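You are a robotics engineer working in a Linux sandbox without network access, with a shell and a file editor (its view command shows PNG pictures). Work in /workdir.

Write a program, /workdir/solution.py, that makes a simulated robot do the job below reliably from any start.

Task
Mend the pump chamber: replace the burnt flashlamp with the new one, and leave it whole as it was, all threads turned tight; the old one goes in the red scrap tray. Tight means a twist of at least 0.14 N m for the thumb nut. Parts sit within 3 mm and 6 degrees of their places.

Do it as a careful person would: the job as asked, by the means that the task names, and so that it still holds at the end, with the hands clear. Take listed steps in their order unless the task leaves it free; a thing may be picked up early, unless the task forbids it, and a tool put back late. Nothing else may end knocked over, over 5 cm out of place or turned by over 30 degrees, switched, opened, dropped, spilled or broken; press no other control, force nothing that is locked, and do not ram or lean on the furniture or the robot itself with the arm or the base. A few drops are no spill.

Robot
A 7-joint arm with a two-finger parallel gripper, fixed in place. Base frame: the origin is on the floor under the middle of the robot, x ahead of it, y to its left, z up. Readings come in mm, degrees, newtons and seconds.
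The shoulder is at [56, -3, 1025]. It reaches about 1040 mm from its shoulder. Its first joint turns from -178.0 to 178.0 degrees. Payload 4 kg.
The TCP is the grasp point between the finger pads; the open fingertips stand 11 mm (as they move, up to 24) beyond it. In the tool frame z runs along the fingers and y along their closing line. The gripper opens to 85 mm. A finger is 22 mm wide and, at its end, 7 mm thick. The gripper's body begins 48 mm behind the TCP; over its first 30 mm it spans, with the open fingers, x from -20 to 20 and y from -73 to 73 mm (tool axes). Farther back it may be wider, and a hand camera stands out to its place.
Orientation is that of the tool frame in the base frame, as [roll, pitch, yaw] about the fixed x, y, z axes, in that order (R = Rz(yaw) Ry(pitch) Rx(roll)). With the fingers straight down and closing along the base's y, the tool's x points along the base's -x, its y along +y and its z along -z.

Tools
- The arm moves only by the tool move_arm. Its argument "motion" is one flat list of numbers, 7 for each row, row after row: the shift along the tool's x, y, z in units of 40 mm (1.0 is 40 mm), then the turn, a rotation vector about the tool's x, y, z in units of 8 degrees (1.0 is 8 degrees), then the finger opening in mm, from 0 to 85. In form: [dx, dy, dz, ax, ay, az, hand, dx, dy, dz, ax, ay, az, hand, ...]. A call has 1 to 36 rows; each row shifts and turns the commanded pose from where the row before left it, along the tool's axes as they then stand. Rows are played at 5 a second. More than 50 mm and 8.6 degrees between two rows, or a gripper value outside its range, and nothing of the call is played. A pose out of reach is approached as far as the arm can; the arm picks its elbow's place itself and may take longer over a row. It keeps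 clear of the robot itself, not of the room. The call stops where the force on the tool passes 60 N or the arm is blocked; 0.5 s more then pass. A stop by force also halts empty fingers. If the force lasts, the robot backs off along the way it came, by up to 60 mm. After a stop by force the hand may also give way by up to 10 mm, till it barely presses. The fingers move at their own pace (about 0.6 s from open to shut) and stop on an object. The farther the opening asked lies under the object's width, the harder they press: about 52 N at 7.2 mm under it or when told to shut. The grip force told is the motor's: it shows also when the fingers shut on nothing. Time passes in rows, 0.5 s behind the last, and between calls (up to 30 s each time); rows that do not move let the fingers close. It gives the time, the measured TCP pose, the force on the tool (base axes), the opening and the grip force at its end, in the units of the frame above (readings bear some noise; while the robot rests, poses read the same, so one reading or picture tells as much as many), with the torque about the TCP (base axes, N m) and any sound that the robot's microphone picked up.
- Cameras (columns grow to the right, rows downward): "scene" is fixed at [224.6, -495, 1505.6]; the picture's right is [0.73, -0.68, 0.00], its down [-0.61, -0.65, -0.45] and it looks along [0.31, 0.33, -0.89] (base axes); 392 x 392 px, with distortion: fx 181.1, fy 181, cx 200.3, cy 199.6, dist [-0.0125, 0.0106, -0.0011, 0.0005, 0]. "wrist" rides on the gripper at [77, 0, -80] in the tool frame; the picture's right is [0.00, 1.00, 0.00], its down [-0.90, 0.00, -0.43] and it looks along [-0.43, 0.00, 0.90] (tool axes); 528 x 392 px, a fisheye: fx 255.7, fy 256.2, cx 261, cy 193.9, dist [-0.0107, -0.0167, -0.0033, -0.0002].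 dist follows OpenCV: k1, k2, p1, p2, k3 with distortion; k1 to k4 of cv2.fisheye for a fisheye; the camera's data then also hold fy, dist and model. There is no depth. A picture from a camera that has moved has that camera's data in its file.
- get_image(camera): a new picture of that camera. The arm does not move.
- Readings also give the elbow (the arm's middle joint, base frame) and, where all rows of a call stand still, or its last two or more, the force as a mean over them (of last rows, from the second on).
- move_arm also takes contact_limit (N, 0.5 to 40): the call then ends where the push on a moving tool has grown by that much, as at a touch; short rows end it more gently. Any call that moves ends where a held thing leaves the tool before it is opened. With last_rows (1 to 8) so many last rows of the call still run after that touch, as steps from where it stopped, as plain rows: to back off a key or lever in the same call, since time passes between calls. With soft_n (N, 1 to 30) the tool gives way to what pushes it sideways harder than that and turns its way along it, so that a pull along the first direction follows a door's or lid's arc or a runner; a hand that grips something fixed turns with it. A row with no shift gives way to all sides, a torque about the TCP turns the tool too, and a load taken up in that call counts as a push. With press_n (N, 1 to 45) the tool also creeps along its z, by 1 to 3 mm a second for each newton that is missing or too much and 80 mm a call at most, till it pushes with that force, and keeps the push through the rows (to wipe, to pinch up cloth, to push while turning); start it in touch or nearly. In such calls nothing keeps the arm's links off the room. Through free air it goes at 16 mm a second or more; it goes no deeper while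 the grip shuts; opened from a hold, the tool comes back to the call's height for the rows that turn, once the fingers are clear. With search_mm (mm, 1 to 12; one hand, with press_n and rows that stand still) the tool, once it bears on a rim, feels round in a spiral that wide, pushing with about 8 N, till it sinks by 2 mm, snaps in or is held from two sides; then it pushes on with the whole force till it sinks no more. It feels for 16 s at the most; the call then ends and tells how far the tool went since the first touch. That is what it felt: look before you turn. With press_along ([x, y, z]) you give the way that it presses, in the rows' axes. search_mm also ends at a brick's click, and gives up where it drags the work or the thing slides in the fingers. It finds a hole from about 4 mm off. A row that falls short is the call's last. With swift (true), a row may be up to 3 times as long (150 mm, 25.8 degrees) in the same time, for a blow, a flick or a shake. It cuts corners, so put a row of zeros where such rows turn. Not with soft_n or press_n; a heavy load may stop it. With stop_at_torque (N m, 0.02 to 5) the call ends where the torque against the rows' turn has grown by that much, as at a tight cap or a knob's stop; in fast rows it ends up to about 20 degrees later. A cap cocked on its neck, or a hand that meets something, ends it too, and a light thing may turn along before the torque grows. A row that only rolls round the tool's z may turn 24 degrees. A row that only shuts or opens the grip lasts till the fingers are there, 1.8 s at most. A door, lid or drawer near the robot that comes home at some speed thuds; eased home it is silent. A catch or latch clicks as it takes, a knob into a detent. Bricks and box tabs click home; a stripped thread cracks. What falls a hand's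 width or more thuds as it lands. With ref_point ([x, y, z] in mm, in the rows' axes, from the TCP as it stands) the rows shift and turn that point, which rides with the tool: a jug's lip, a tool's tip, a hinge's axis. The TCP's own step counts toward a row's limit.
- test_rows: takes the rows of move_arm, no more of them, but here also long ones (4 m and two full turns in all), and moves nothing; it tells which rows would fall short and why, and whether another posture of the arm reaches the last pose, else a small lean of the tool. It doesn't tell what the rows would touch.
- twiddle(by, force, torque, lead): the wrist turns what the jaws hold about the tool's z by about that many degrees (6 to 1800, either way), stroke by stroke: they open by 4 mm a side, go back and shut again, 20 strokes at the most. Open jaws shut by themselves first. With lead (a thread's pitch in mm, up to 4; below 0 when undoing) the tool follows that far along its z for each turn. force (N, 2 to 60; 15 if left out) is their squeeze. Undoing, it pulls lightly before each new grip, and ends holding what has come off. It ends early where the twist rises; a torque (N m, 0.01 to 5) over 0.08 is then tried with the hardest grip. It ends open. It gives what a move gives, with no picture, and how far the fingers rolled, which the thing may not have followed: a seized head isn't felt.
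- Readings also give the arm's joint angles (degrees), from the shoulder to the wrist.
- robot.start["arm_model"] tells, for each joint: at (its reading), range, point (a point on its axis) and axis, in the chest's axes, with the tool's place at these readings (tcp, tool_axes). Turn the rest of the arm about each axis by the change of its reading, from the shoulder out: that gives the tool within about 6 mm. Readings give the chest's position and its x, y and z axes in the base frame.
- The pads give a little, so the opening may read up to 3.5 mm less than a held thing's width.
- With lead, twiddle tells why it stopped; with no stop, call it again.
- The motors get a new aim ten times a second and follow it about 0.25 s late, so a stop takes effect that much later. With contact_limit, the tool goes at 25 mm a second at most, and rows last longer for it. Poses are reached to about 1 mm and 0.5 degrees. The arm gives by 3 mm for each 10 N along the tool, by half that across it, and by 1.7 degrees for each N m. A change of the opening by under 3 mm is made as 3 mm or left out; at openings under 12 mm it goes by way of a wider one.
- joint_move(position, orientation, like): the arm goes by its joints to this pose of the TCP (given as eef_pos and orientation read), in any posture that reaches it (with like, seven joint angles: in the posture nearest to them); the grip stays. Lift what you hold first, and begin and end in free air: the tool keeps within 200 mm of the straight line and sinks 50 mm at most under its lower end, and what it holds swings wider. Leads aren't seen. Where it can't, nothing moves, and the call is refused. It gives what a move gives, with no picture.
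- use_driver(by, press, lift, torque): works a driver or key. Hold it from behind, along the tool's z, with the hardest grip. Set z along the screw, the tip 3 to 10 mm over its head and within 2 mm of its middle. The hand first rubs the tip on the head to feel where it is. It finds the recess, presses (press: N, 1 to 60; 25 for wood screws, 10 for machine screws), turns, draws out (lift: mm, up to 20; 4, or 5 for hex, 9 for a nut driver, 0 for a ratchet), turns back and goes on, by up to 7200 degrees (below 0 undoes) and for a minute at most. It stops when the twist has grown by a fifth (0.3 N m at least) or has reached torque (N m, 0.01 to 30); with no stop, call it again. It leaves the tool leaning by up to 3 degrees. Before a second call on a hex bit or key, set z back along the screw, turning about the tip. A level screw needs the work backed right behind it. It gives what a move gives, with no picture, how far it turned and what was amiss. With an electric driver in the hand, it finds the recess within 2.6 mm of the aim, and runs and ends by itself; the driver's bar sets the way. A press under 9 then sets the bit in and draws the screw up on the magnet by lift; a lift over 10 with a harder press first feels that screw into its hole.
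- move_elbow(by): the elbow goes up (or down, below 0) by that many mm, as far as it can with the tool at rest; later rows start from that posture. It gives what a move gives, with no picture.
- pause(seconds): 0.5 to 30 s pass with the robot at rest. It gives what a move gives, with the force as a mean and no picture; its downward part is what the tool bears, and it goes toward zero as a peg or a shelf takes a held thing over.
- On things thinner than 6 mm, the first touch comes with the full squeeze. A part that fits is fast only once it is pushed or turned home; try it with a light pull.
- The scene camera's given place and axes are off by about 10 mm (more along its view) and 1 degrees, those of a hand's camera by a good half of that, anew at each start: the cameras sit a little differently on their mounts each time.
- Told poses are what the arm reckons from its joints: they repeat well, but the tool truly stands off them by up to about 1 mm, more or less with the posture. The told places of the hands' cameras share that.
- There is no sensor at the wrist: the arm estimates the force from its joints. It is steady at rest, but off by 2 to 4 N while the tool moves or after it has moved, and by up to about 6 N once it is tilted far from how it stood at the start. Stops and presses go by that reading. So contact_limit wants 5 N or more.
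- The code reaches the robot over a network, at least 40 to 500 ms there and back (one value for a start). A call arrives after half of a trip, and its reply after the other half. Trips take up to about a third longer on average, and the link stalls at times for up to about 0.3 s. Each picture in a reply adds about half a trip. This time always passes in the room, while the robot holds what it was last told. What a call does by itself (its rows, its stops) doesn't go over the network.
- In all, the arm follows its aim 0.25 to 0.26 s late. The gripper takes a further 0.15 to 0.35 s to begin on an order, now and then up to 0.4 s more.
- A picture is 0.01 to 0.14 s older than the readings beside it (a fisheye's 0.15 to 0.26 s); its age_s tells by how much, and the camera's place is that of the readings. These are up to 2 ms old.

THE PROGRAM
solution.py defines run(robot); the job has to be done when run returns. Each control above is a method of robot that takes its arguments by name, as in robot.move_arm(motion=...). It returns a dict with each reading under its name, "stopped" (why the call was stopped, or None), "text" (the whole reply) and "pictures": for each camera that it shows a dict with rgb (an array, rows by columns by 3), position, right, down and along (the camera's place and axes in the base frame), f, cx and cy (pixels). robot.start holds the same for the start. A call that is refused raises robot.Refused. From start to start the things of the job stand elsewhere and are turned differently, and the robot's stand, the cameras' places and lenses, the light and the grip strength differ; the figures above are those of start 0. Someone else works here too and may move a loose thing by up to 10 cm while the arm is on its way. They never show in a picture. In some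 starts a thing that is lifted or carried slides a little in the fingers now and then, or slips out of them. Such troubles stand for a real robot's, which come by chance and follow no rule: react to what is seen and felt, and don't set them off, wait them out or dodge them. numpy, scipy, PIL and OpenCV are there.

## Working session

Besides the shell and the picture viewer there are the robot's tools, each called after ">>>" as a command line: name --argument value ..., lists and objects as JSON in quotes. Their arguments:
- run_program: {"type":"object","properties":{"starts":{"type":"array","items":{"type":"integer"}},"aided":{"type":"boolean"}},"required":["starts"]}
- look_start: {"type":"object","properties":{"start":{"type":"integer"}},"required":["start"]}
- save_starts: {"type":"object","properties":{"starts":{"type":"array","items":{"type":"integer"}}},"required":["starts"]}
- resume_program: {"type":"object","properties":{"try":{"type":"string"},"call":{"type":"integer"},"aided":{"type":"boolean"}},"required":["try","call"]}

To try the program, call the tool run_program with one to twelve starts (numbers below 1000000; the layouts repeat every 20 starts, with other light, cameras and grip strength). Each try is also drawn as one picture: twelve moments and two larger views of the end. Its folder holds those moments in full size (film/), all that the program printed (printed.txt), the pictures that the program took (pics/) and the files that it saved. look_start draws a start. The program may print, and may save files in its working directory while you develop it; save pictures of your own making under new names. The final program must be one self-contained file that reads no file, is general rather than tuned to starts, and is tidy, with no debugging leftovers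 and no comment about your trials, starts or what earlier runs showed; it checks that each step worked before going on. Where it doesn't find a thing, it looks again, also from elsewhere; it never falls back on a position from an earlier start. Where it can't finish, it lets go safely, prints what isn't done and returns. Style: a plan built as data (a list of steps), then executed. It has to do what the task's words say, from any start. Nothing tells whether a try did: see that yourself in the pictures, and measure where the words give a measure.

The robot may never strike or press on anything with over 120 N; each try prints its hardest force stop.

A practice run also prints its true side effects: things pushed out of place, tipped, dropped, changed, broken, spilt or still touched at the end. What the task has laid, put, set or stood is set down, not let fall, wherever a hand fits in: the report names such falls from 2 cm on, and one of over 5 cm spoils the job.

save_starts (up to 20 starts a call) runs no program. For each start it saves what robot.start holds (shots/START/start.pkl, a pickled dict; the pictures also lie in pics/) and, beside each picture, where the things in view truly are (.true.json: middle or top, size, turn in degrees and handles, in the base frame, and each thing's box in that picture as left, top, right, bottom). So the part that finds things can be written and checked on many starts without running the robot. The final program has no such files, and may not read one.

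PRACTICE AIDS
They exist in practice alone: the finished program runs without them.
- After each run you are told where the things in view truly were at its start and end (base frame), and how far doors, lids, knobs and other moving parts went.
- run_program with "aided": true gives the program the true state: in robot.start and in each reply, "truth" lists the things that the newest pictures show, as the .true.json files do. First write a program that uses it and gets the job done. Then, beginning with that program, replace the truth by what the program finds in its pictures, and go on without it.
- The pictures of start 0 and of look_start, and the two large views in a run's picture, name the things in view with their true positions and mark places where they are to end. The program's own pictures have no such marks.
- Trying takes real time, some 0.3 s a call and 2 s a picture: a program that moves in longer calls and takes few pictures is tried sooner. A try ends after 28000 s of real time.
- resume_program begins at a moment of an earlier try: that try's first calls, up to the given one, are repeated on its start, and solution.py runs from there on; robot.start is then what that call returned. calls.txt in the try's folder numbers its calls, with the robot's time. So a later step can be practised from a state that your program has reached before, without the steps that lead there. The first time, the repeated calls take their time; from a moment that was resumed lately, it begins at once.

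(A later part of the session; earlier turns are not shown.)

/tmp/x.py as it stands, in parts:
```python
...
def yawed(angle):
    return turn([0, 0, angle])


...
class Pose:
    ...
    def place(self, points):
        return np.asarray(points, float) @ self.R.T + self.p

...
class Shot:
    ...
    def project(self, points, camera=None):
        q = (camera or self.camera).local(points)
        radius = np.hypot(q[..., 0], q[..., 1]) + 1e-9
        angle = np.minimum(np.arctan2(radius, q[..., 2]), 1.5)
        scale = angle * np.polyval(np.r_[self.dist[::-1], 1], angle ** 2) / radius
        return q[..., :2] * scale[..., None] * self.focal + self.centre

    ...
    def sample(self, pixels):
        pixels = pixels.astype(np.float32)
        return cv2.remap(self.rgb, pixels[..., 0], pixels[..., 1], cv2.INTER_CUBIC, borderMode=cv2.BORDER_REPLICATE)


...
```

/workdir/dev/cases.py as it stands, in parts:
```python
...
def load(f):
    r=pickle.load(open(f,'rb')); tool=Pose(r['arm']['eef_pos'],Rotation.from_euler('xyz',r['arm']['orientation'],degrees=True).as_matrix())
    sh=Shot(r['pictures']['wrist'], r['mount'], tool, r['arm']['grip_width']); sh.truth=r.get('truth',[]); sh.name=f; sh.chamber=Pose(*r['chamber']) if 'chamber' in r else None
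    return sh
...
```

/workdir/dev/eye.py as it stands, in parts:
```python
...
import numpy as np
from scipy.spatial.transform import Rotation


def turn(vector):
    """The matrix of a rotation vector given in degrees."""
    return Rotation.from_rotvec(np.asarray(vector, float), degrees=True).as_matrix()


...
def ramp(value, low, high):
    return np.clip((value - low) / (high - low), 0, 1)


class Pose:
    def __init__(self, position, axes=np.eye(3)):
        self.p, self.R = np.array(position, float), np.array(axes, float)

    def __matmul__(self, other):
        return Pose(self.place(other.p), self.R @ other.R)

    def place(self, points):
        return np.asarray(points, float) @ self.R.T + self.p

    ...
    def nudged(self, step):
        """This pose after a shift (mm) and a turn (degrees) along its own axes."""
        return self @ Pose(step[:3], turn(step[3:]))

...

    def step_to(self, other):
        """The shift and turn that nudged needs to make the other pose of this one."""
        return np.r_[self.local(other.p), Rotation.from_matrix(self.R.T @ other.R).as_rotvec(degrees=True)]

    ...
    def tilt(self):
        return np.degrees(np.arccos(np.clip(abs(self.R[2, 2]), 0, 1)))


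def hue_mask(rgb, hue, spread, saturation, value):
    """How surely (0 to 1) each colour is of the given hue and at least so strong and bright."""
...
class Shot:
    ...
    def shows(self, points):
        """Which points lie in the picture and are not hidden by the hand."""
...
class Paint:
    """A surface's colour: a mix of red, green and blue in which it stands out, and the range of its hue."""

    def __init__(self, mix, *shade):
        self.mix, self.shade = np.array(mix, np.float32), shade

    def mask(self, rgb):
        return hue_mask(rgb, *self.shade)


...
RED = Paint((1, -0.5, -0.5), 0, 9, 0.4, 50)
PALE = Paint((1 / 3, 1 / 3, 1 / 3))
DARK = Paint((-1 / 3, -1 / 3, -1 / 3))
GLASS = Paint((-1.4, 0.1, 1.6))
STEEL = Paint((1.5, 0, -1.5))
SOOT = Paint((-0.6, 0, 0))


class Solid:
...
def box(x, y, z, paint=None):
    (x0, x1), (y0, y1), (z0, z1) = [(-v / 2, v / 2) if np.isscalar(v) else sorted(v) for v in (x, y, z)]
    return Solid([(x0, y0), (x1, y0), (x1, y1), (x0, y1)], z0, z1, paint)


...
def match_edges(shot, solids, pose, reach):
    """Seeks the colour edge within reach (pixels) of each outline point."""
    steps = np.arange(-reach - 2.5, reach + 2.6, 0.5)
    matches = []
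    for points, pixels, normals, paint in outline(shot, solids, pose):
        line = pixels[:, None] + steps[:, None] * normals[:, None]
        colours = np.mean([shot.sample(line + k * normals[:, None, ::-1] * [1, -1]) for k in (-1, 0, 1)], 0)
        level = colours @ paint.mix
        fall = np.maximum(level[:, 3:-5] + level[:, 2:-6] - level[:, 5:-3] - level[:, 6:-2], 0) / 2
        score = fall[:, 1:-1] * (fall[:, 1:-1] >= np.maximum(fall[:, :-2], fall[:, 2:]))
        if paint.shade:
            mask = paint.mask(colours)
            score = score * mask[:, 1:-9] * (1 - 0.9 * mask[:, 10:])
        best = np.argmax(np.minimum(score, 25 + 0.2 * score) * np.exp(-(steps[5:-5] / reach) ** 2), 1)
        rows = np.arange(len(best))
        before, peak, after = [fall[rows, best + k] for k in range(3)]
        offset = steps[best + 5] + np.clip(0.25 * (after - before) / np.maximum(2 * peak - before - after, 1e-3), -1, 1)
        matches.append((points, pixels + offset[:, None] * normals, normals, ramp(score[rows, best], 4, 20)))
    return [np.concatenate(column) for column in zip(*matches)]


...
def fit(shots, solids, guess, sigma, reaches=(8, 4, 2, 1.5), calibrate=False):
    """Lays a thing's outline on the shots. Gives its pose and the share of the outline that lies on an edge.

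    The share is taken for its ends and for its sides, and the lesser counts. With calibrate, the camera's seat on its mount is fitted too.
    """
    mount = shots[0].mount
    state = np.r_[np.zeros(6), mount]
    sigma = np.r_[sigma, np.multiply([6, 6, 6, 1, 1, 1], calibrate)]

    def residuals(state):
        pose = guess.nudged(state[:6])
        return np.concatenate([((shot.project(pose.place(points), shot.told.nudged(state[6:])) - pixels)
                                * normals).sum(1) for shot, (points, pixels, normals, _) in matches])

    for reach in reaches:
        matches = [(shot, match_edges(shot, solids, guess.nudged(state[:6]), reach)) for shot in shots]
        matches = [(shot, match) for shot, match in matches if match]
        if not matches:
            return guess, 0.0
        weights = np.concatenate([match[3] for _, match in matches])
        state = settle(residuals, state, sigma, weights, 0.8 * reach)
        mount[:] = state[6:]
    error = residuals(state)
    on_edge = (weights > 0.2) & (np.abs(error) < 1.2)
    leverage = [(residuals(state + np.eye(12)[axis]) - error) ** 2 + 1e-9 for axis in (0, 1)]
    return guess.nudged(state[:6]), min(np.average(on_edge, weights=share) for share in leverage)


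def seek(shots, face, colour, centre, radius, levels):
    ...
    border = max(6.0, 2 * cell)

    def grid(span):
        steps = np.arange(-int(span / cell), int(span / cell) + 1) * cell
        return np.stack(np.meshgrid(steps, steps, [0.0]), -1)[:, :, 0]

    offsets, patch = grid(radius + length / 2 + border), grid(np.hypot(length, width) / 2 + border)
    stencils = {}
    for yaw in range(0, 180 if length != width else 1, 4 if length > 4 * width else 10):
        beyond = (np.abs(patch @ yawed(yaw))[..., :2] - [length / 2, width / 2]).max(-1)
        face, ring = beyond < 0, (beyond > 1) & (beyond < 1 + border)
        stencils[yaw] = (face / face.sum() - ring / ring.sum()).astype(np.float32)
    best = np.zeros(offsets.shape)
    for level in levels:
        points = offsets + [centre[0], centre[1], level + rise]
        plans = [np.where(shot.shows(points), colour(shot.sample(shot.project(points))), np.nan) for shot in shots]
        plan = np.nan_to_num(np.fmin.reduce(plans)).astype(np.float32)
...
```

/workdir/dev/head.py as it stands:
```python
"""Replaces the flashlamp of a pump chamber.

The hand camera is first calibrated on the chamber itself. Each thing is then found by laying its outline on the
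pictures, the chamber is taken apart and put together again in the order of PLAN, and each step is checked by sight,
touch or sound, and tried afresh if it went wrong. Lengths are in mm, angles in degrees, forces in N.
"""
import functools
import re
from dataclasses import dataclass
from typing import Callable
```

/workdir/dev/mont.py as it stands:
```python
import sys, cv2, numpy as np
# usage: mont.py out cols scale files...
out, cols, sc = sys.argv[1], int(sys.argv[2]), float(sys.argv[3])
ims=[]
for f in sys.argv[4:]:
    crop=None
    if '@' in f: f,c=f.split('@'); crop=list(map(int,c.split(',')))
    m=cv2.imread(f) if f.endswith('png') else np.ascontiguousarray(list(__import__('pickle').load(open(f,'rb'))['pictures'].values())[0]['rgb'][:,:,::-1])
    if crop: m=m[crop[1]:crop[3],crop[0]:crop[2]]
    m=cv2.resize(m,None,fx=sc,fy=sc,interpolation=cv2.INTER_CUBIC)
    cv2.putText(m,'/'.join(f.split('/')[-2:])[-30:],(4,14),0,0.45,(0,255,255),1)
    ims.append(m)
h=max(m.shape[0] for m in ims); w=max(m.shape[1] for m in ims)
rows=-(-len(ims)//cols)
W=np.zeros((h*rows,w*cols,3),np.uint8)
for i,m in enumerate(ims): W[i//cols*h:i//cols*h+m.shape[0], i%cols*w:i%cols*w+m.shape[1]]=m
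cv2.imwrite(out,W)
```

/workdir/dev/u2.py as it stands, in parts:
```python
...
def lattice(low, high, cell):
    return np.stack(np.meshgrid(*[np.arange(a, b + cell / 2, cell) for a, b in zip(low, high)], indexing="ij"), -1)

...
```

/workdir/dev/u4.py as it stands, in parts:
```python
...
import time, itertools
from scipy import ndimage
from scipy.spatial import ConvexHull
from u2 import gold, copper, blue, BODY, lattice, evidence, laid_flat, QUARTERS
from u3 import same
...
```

```bash
cd /workdir/dev; python - <<'E'
import pickle,glob,numpy as np
seen={}
for f in sorted(glob.glob('/workdir/runs/014_start60/*.pkl'))+sorted(glob.glob('/workdir/runs/015_start10[01]/*wide*.pkl')):
    r=pickle.load(open(f,'rb'))
    if 'chamber' not in r: continue
    c=np.round(r['chamber'][0]/10)*10
    for t in r.get('truth',[]):
        if t['name'] not in seen:
            p=np.array(t.get('centre',t.get('top')))-c
            seen[t['name']]=1; print(t['name'],'x %.0f y %.0f z %.0f'%(p[1],-p[0],p[2]),t.get('size'),t.get('yaw'))
E
cd ..; python dev/mont.py m.png 4 0.75 $(ls runs/015_start101/*burntlamp_take_off*.pkl | tail -8 | sed -n '1p;2p;5p;7p') $(ls runs/015_start108/*burntlamp_take_off*.pkl | tail -8| sed -n '1p;2p;5p;7p')
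```

```text
new flashlamp x -288 y 144 z -24 [154.0, 12.0, 12.0] -89.0
chamber cover x 0 y -0 z 0 [216.0, 57.0, 48.0] -90.0
thumb nut x 99 y -0 z 34 [22.0, 22.0, 21.0] -90.0
red scrap tray x -290 y 19 z -46 [188.0, 78.0] -69.0
long steel post x -180 y -110 z 2 [13.0, 13.0, 105.0] -90.0
lamp rest x -288 y 144 z -36 [170.0, 50.0, 29.0] -89.0
laser safety glasses x -20 y -162 z -25 [154.0, 146.0, 51.0] -80.0
scrap tray x -290 y 19 z -39 [200.0, 90.0, 22.0] -69.0
short steel post x -220 y -180 z -10 [13.0, 13.0, 80.0] -90.0
grey glass filter x -311 y -190 z -19 [6.0, 50.0, 50.0] -90.0
red glass filter x -346 y -190 z -19 [6.0, 50.0, 50.0] -90.0
blue glass filter x -381 y -190 z -19 [6.0, 50.0, 50.0] -90.0
filter rack x -340 y -190 z -37 [130.0, 80.0, 26.0] -90.0
beam viewing card x -570 y -110 z -49 [85.0, 54.0, 1.0] -82.0
laser power knob x 0 y -354 z 5 None None
laser switch x 80 y -354 z 10 None None
reflector hood x 0 y -0 z -4 [96.0, 40.0, 40.0] -90.0
contact clip x 65 y -0 z 4 [18.0, 32.0, 28.0] -90.0
burnt flashlamp x 0 y -0 z 0 [154.0, 12.0, 12.0] -90.0
post holder thumbscrew x -480 y -235 z 0 None None
```

View /workdir/m.png

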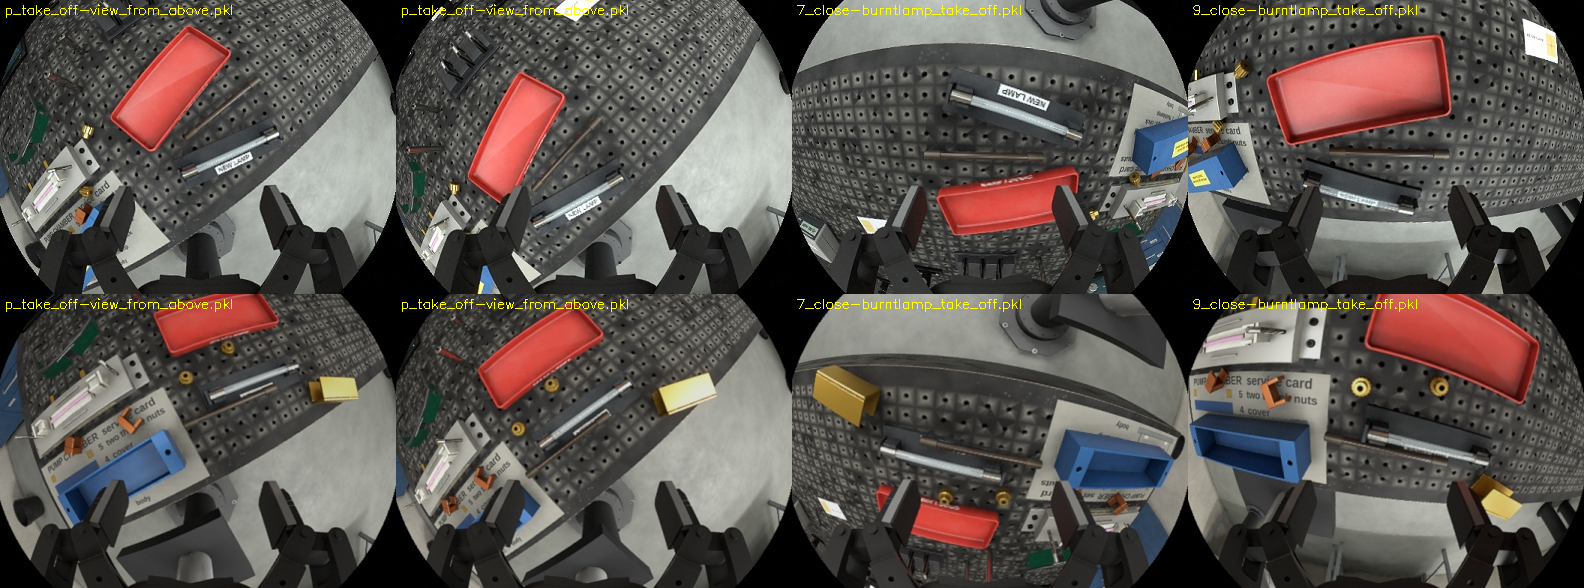

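```bash
cd /workdir/dev; cat > u6.py <<'E'
from cases import *
fs=sorted(glob.glob('/workdir/runs/015_start10[18]/*burntlamp_take_off*.pkl'))
fs=[f for f in fs if 'wide-' in f or 'close-' in f]+sorted(glob.glob('/workdir/runs/014_start*/*check_scrap*search*.pkl'))[::3]
for f in fs:
    sh=load(f); ts=[t for t in sh.truth if 'burnt' in t['name']]
    if not ts: continue
    t=ts[0]; P=Pose(np.add(t['centre'],[0,0,1]),yawed(t['yaw'])); out=f.split('start')[1][:18]
    for xs,ys in ((np.arange(-50,50,2),[-2,0,2]),(np.r_[-72:-58,58:72],[-2,0,2]),(np.arange(-50,50,2),[-14,-12,12,14])):
        pts=P.place([[x,y,0] for x in xs for y in ys]); c=sh.sample(sh.project(pts)[None])[0]
        out+='  | R %3.0f R-B %3.0f±%2.0f R-G %3.0f'%(np.median(c[:,0]),np.median(c[:,0]-c[:,2]),np.std(c[:,0]-c[:,2]),np.median(c[:,0]-c[:,1]))
    print(out)
E
python u6.py
```

```text
101/093_wide-burnt  | R 108 R-B  11± 4 R-G   8  | R 104 R-B  17± 2 R-G   9  | R  62 R-B  -0± 1 R-G   1
101/094_wide-burnt  | R  88 R-B  15± 3 R-G  10  | R 116 R-B  19± 2 R-G  10  | R  67 R-B  -1± 1 R-G   1
101/095_wide-burnt  | R 123 R-B  13± 3 R-G  10  | R 132 R-B  19± 2 R-G  11  | R  66 R-B  -0± 1 R-G   1
101/096_wide-burnt  | R  80 R-B  11± 3 R-G   8  | R  94 R-B  15± 1 R-G   8  | R  56 R-B  -0± 1 R-G   1
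101/097_close-burn  | R  93 R-B  12± 4 R-G   8  | R 108 R-B  16± 2 R-G   9  | R  47 R-B   1± 1 R-G   1
101/098_close-burn  | R  67 R-B  15± 4 R-G  10  | R  93 R-B  16± 1 R-G   9  | R  60 R-B  -1± 1 R-G   0
101/099_close-burn  | R  69 R-B  14± 4 R-G   9  | R  79 R-B  16± 2 R-G   9  | R  65 R-B  -1± 2 R-G   0
101/100_close-burn  | R 111 R-B  10± 4 R-G   8  | R 109 R-B  17± 2 R-G   9  | R  56 R-B  -0± 1 R-G   1
108/093_wide-burnt  | R  93 R-B   9± 3 R-G   7  | R  90 R-B  14± 2 R-G   8  | R  53 R-B  -1± 3 R-G  -0
108/094_wide-burnt  | R  70 R-B  12± 2 R-G   8  | R  96 R-B  15± 1 R-G   8  | R  57 R-B  -1± 4 R-G  -0
108/095_wide-burnt  | R  86 R-B  10± 2 R-G   8  | R  99 R-B  15± 1 R-G   8  | R  54 R-B  -1± 4 R-G  -0
108/096_wide-burnt  | R  73 R-B   9± 2 R-G   6  | R  94 R-B  14± 2 R-G   7  | R  58 R-B  -2± 3 R-G  -1
108/097_close-burn  | R  87 R-B  10± 3 R-G   7  | R 101 R-B  15± 2 R-G   8  | R  50 R-B  -1± 4 R-G  -0
108/098_close-burn  | R  62 R-B  13± 3 R-G   8  | R  80 R-B  12± 1 R-G   6  | R  58 R-B  -2± 3 R-G  -1
108/099_close-burn  | R  65 R-B   9± 3 R-G   6  | R  79 R-B  13± 1 R-G   7  | R  82 R-B  -2± 6 R-G  -0
108/100_close-burn  | R  85 R-B   6± 4 R-G   5  | R  81 R-B  12± 2 R-G   6  | R  46 R-B  -1± 3 R-G  -0
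60/105_check_scrap  | R 120 R-B  17± 4 R-G  14  | R 116 R-B  21± 3 R-G  13  | R 214 R-B 114±10 R-G 113
65/106_check_scrap  | R 106 R-B  15± 5 R-G  12  | R 123 R-B  19± 2 R-G  11  | R 212 R-B 106± 9 R-G 107
70/112_check_scrap  | R 114 R-B  16±10 R-G  14  | R 119 R-B  21± 4 R-G  13  | R 228 R-B 105± 9 R-G 105
75/104_check_scrap  | R  97 R-B  15±10 R-G  11  | R 112 R-B  19± 3 R-G  11  | R 197 R-B 126± 5 R-G 121
76/105_check_scrap  | R  80 R-B  18± 8 R-G  14  | R  97 R-B  19± 2 R-G  11  | R 196 R-B  97± 8 R-G  97
```

```bash
cd /workdir/dev; python - <<'E'
s=open('eye.py').read()
s=s.replace('''def turn(vector):''','''# ------------------------------------------------------------------------------------------------------ geometry

UP = np.array([0.0, 0.0, 1.0])
QUARTER_TURNS = Rotation.create_group("O").as_matrix().round()


def turn(vector):''',1)
s=s.replace('''class Pose:
''','''def lattice(spans, cell):
    """A grid of points that fills a box, its faces included, at most cell apart."""
    steps = [np.linspace(low, high, int(np.ceil(abs(high - low) / cell)) + 1) for low, high in spans]
    return np.stack(np.meshgrid(*steps, indexing="ij"), -1)


def skin(spans, cell):
    """Points all over the faces of a box."""
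    points = lattice(spans, cell)
    inner = np.zeros(points.shape[:3], bool)
    inner[1:-1, 1:-1, 1:-1] = True
    return points[~inner]


class Pose:
''',1)
s=s.replace('''    def step_to(self, other):''','''    def squared_to(self, direction):
        """This pose turned the least that lays one of its axes along a direction."""
        along = direction @ self.R
        nearest = np.abs(along).argmax()
        swing = np.cross(self.R[:, nearest] * np.sign(along[nearest]), direction)
        sine = np.linalg.norm(swing) + 1e-12
        return Pose(self.p, turn(swing / sine * np.degrees(np.arcsin(sine))) @ self.R)

    def step_to(self, other):''',1)
s=s.replace('''        return np.degrees(np.arccos(np.clip(abs(self.R[2, 2]), 0, 1)))


''','''        return np.degrees(np.arccos(np.clip(self.R[2, 2], -1, 1)))


# -------------------------------------------------------------------------------------------------------- seeing


''',1)
s=s.replace('''    """A surface's colour: a mix of red, green and blue in which it stands out, and the range of its hue."""

    def __init__(self, mix, *shade):
        self.mix, self.shade = np.array(mix, np.float32), shade
''','''    """A surface's colour: mixes of red, green and blue in which it stands out, and the range of its hue."""

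    def __init__(self, mixes, *shade):
        self.mixes, self.shade = np.array(mixes, np.float32).reshape(-1, 3), shade
''',1)
s=s.replace('''PALE = Paint((1 / 3, 1 / 3, 1 / 3))
''','')
s=s.replace('''SOOT = Paint((-0.6, 0, 0))
''','''SOOT = Paint([(-0.6, 0, 0), (2, 0, -2)])


def glare(rgb):
    """How much each colour is that of a yellow or red metal with the light shining off it."""
    red, green, blue = np.moveaxis(rgb, -1, 0)
    return ramp(red, 225, 245) * ramp(red - blue, 15, 45) * ramp(green - blue, 10, 25)


def sooty(rgb):
    warmth = rgb[..., 0] - rgb[..., 2]
    return ramp(rgb[..., 0], 190, 140) * ramp(warmth, 3, 9) * ramp(warmth, 70, 35)


def any_of(*colours):
    return lambda rgb: np.max([colour(rgb) for colour in colours], 0)
''',1)
s=s.replace('''        level = colours @ paint.mix
        fall = np.maximum(level[:, 3:-5] + level[:, 2:-6] - level[:, 5:-3] - level[:, 6:-2], 0) / 2
''','''        level = colours @ paint.mixes.T
        fall = np.maximum(level[:, 3:-5] + level[:, 2:-6] - level[:, 5:-3] - level[:, 6:-2], 0).max(-1) / 2
''',1)
s=s.replace('''    The share is taken for its ends and for its sides, and the lesser counts. With calibrate, the camera's seat on its mount is fitted too.
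''','''    The share is taken for its ends and for its sides, and the lesser counts. With calibrate, the camera's seat on
    its mount is fitted too.
''',1)
s=s.replace('''    leverage = [(residuals(state + np.eye(12)[axis]) - error) ** 2 + 1e-9 for axis in (0, 1)]
    return guess.nudged(state[:6]), min(np.average(on_edge, weights=share) for share in leverage)

''','''    level_axes = np.argsort(np.abs(guess.R[2]))[:2]
    leverage = [(residuals(state + np.eye(12)[axis]) - error) ** 2 + 1e-9 for axis in level_axes]
    return guess.nudged(state[:6]), min(np.average(on_edge, weights=share) for share in leverage)


def evidence(shots, solids, pose):
    """How many points of a thing's outline lie on an edge, less half of those that do not."""
    total = 0
    for shot in shots:
        match = match_edges(shot, solids, pose, 1.5)
        if match:
            points, pixels, normals, weights = match
            error = ((shot.project(pose.place(points)) - pixels) * normals).sum(1)
            total += np.where((weights > 0.2) & (np.abs(error) < 1), 1, -0.5).sum()
    return total

''',1)
s=s.replace("range(0, 180 if length != width else 1, 4","range(0, 180, 4")
s+='''

def carve(shots, colour, grid):
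    """How surely each point of a grid lies within something of this colour, by the two shots that doubt it most."""
    points = grid.reshape(len(grid), -1, 3)
    views = [np.where(shot.shows(points), colour(shot.sample(shot.project(points))), np.nan) for shot in shots]
    return np.nan_to_num(np.sort(views, 0)[:2].mean(0)).reshape(grid.shape[:3])


def tumble(grid, filled, solids, rng, tries=300):
    """Poses, any way up, at which a thing fills what has been carved out of a grid, the likeliest first."""
    hull = ConvexHull(np.vstack([solid.points for solid in solids]))
    size, corner, cell = hull.max_bound - hull.min_bound, grid[0, 0, 0], grid[1, 1, 1] - grid[0, 0, 0]
    cloud = rng.uniform(hull.min_bound - 6, hull.max_bound + 6, (5000, 3))
    beyond = (np.c_[cloud, np.ones(len(cloud))] @ hull.equations.T).max(1)
    probes = np.vstack([cloud[(beyond < -1) & (beyond > -6)][:120], cloud[beyond > 1.5][:120]])

    def score(states):
        places = probes @ turn(-states[:, 3:]) + states[:, None, :3]
        values = ndimage.map_coordinates(filled, np.moveaxis((places - corner) / cell, -1, 0), order=1)
        return values[:, :120].mean(1) - values[:, 120:].mean(1)

    odds = ndimage.uniform_filter(filled.astype(float), int(size.min() / cell.max())).clip(0).ravel() ** 3 + 1e-12
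    states = np.c_[rng.choice(grid.reshape(-1, 3), tries, p=odds / odds.sum()), rng.normal(0, 70, (tries, 3))]
    best = score(states)
    for spread in np.geomspace(1, 0.1, 120):
        steps = rng.normal(0, spread, states.shape) * rng.random((tries, 1)) * np.repeat([0.15 * size.max(), 40], 3)
        scores = score(states + steps)
        better = scores > best
        states[better] += steps[better]
        best[better] = scores[better]
    return [Pose(states[i, :3], turn(states[i, 3:])) for i in np.argsort(-best) if best[i] > 0.12]
'''
open('eye.py','w').write(s)
h=open('head.py').read()
h=h.replace("from scipy.spatial.transform import Rotation","from scipy import ndimage\nfrom scipy.spatial import ConvexHull\nfrom scipy.spatial.transform import Rotation")
open('head.py','w').write(h)
E
head -20 eye.py; tail -5 head.py; python -c "import scipy,numpy,cv2;print(scipy.__version__,numpy.__version__,cv2.__version__)"
```

```text
import cv2
import numpy as np
from scipy.spatial.transform import Rotation


# ------------------------------------------------------------------------------------------------------ geometry

UP = np.array([0.0, 0.0, 1.0])
QUARTER_TURNS = Rotation.create_group("O").as_matrix().round()


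def turn(vector):
    """The matrix of a rotation vector given in degrees."""
    return Rotation.from_rotvec(np.asarray(vector, float), degrees=True).as_matrix()


def yawed(angle):
    return turn([0, 0, angle])


import functools
import re
from dataclasses import dataclass
from typing import Callable

1.16.1 2.3.5 4.12.0
```

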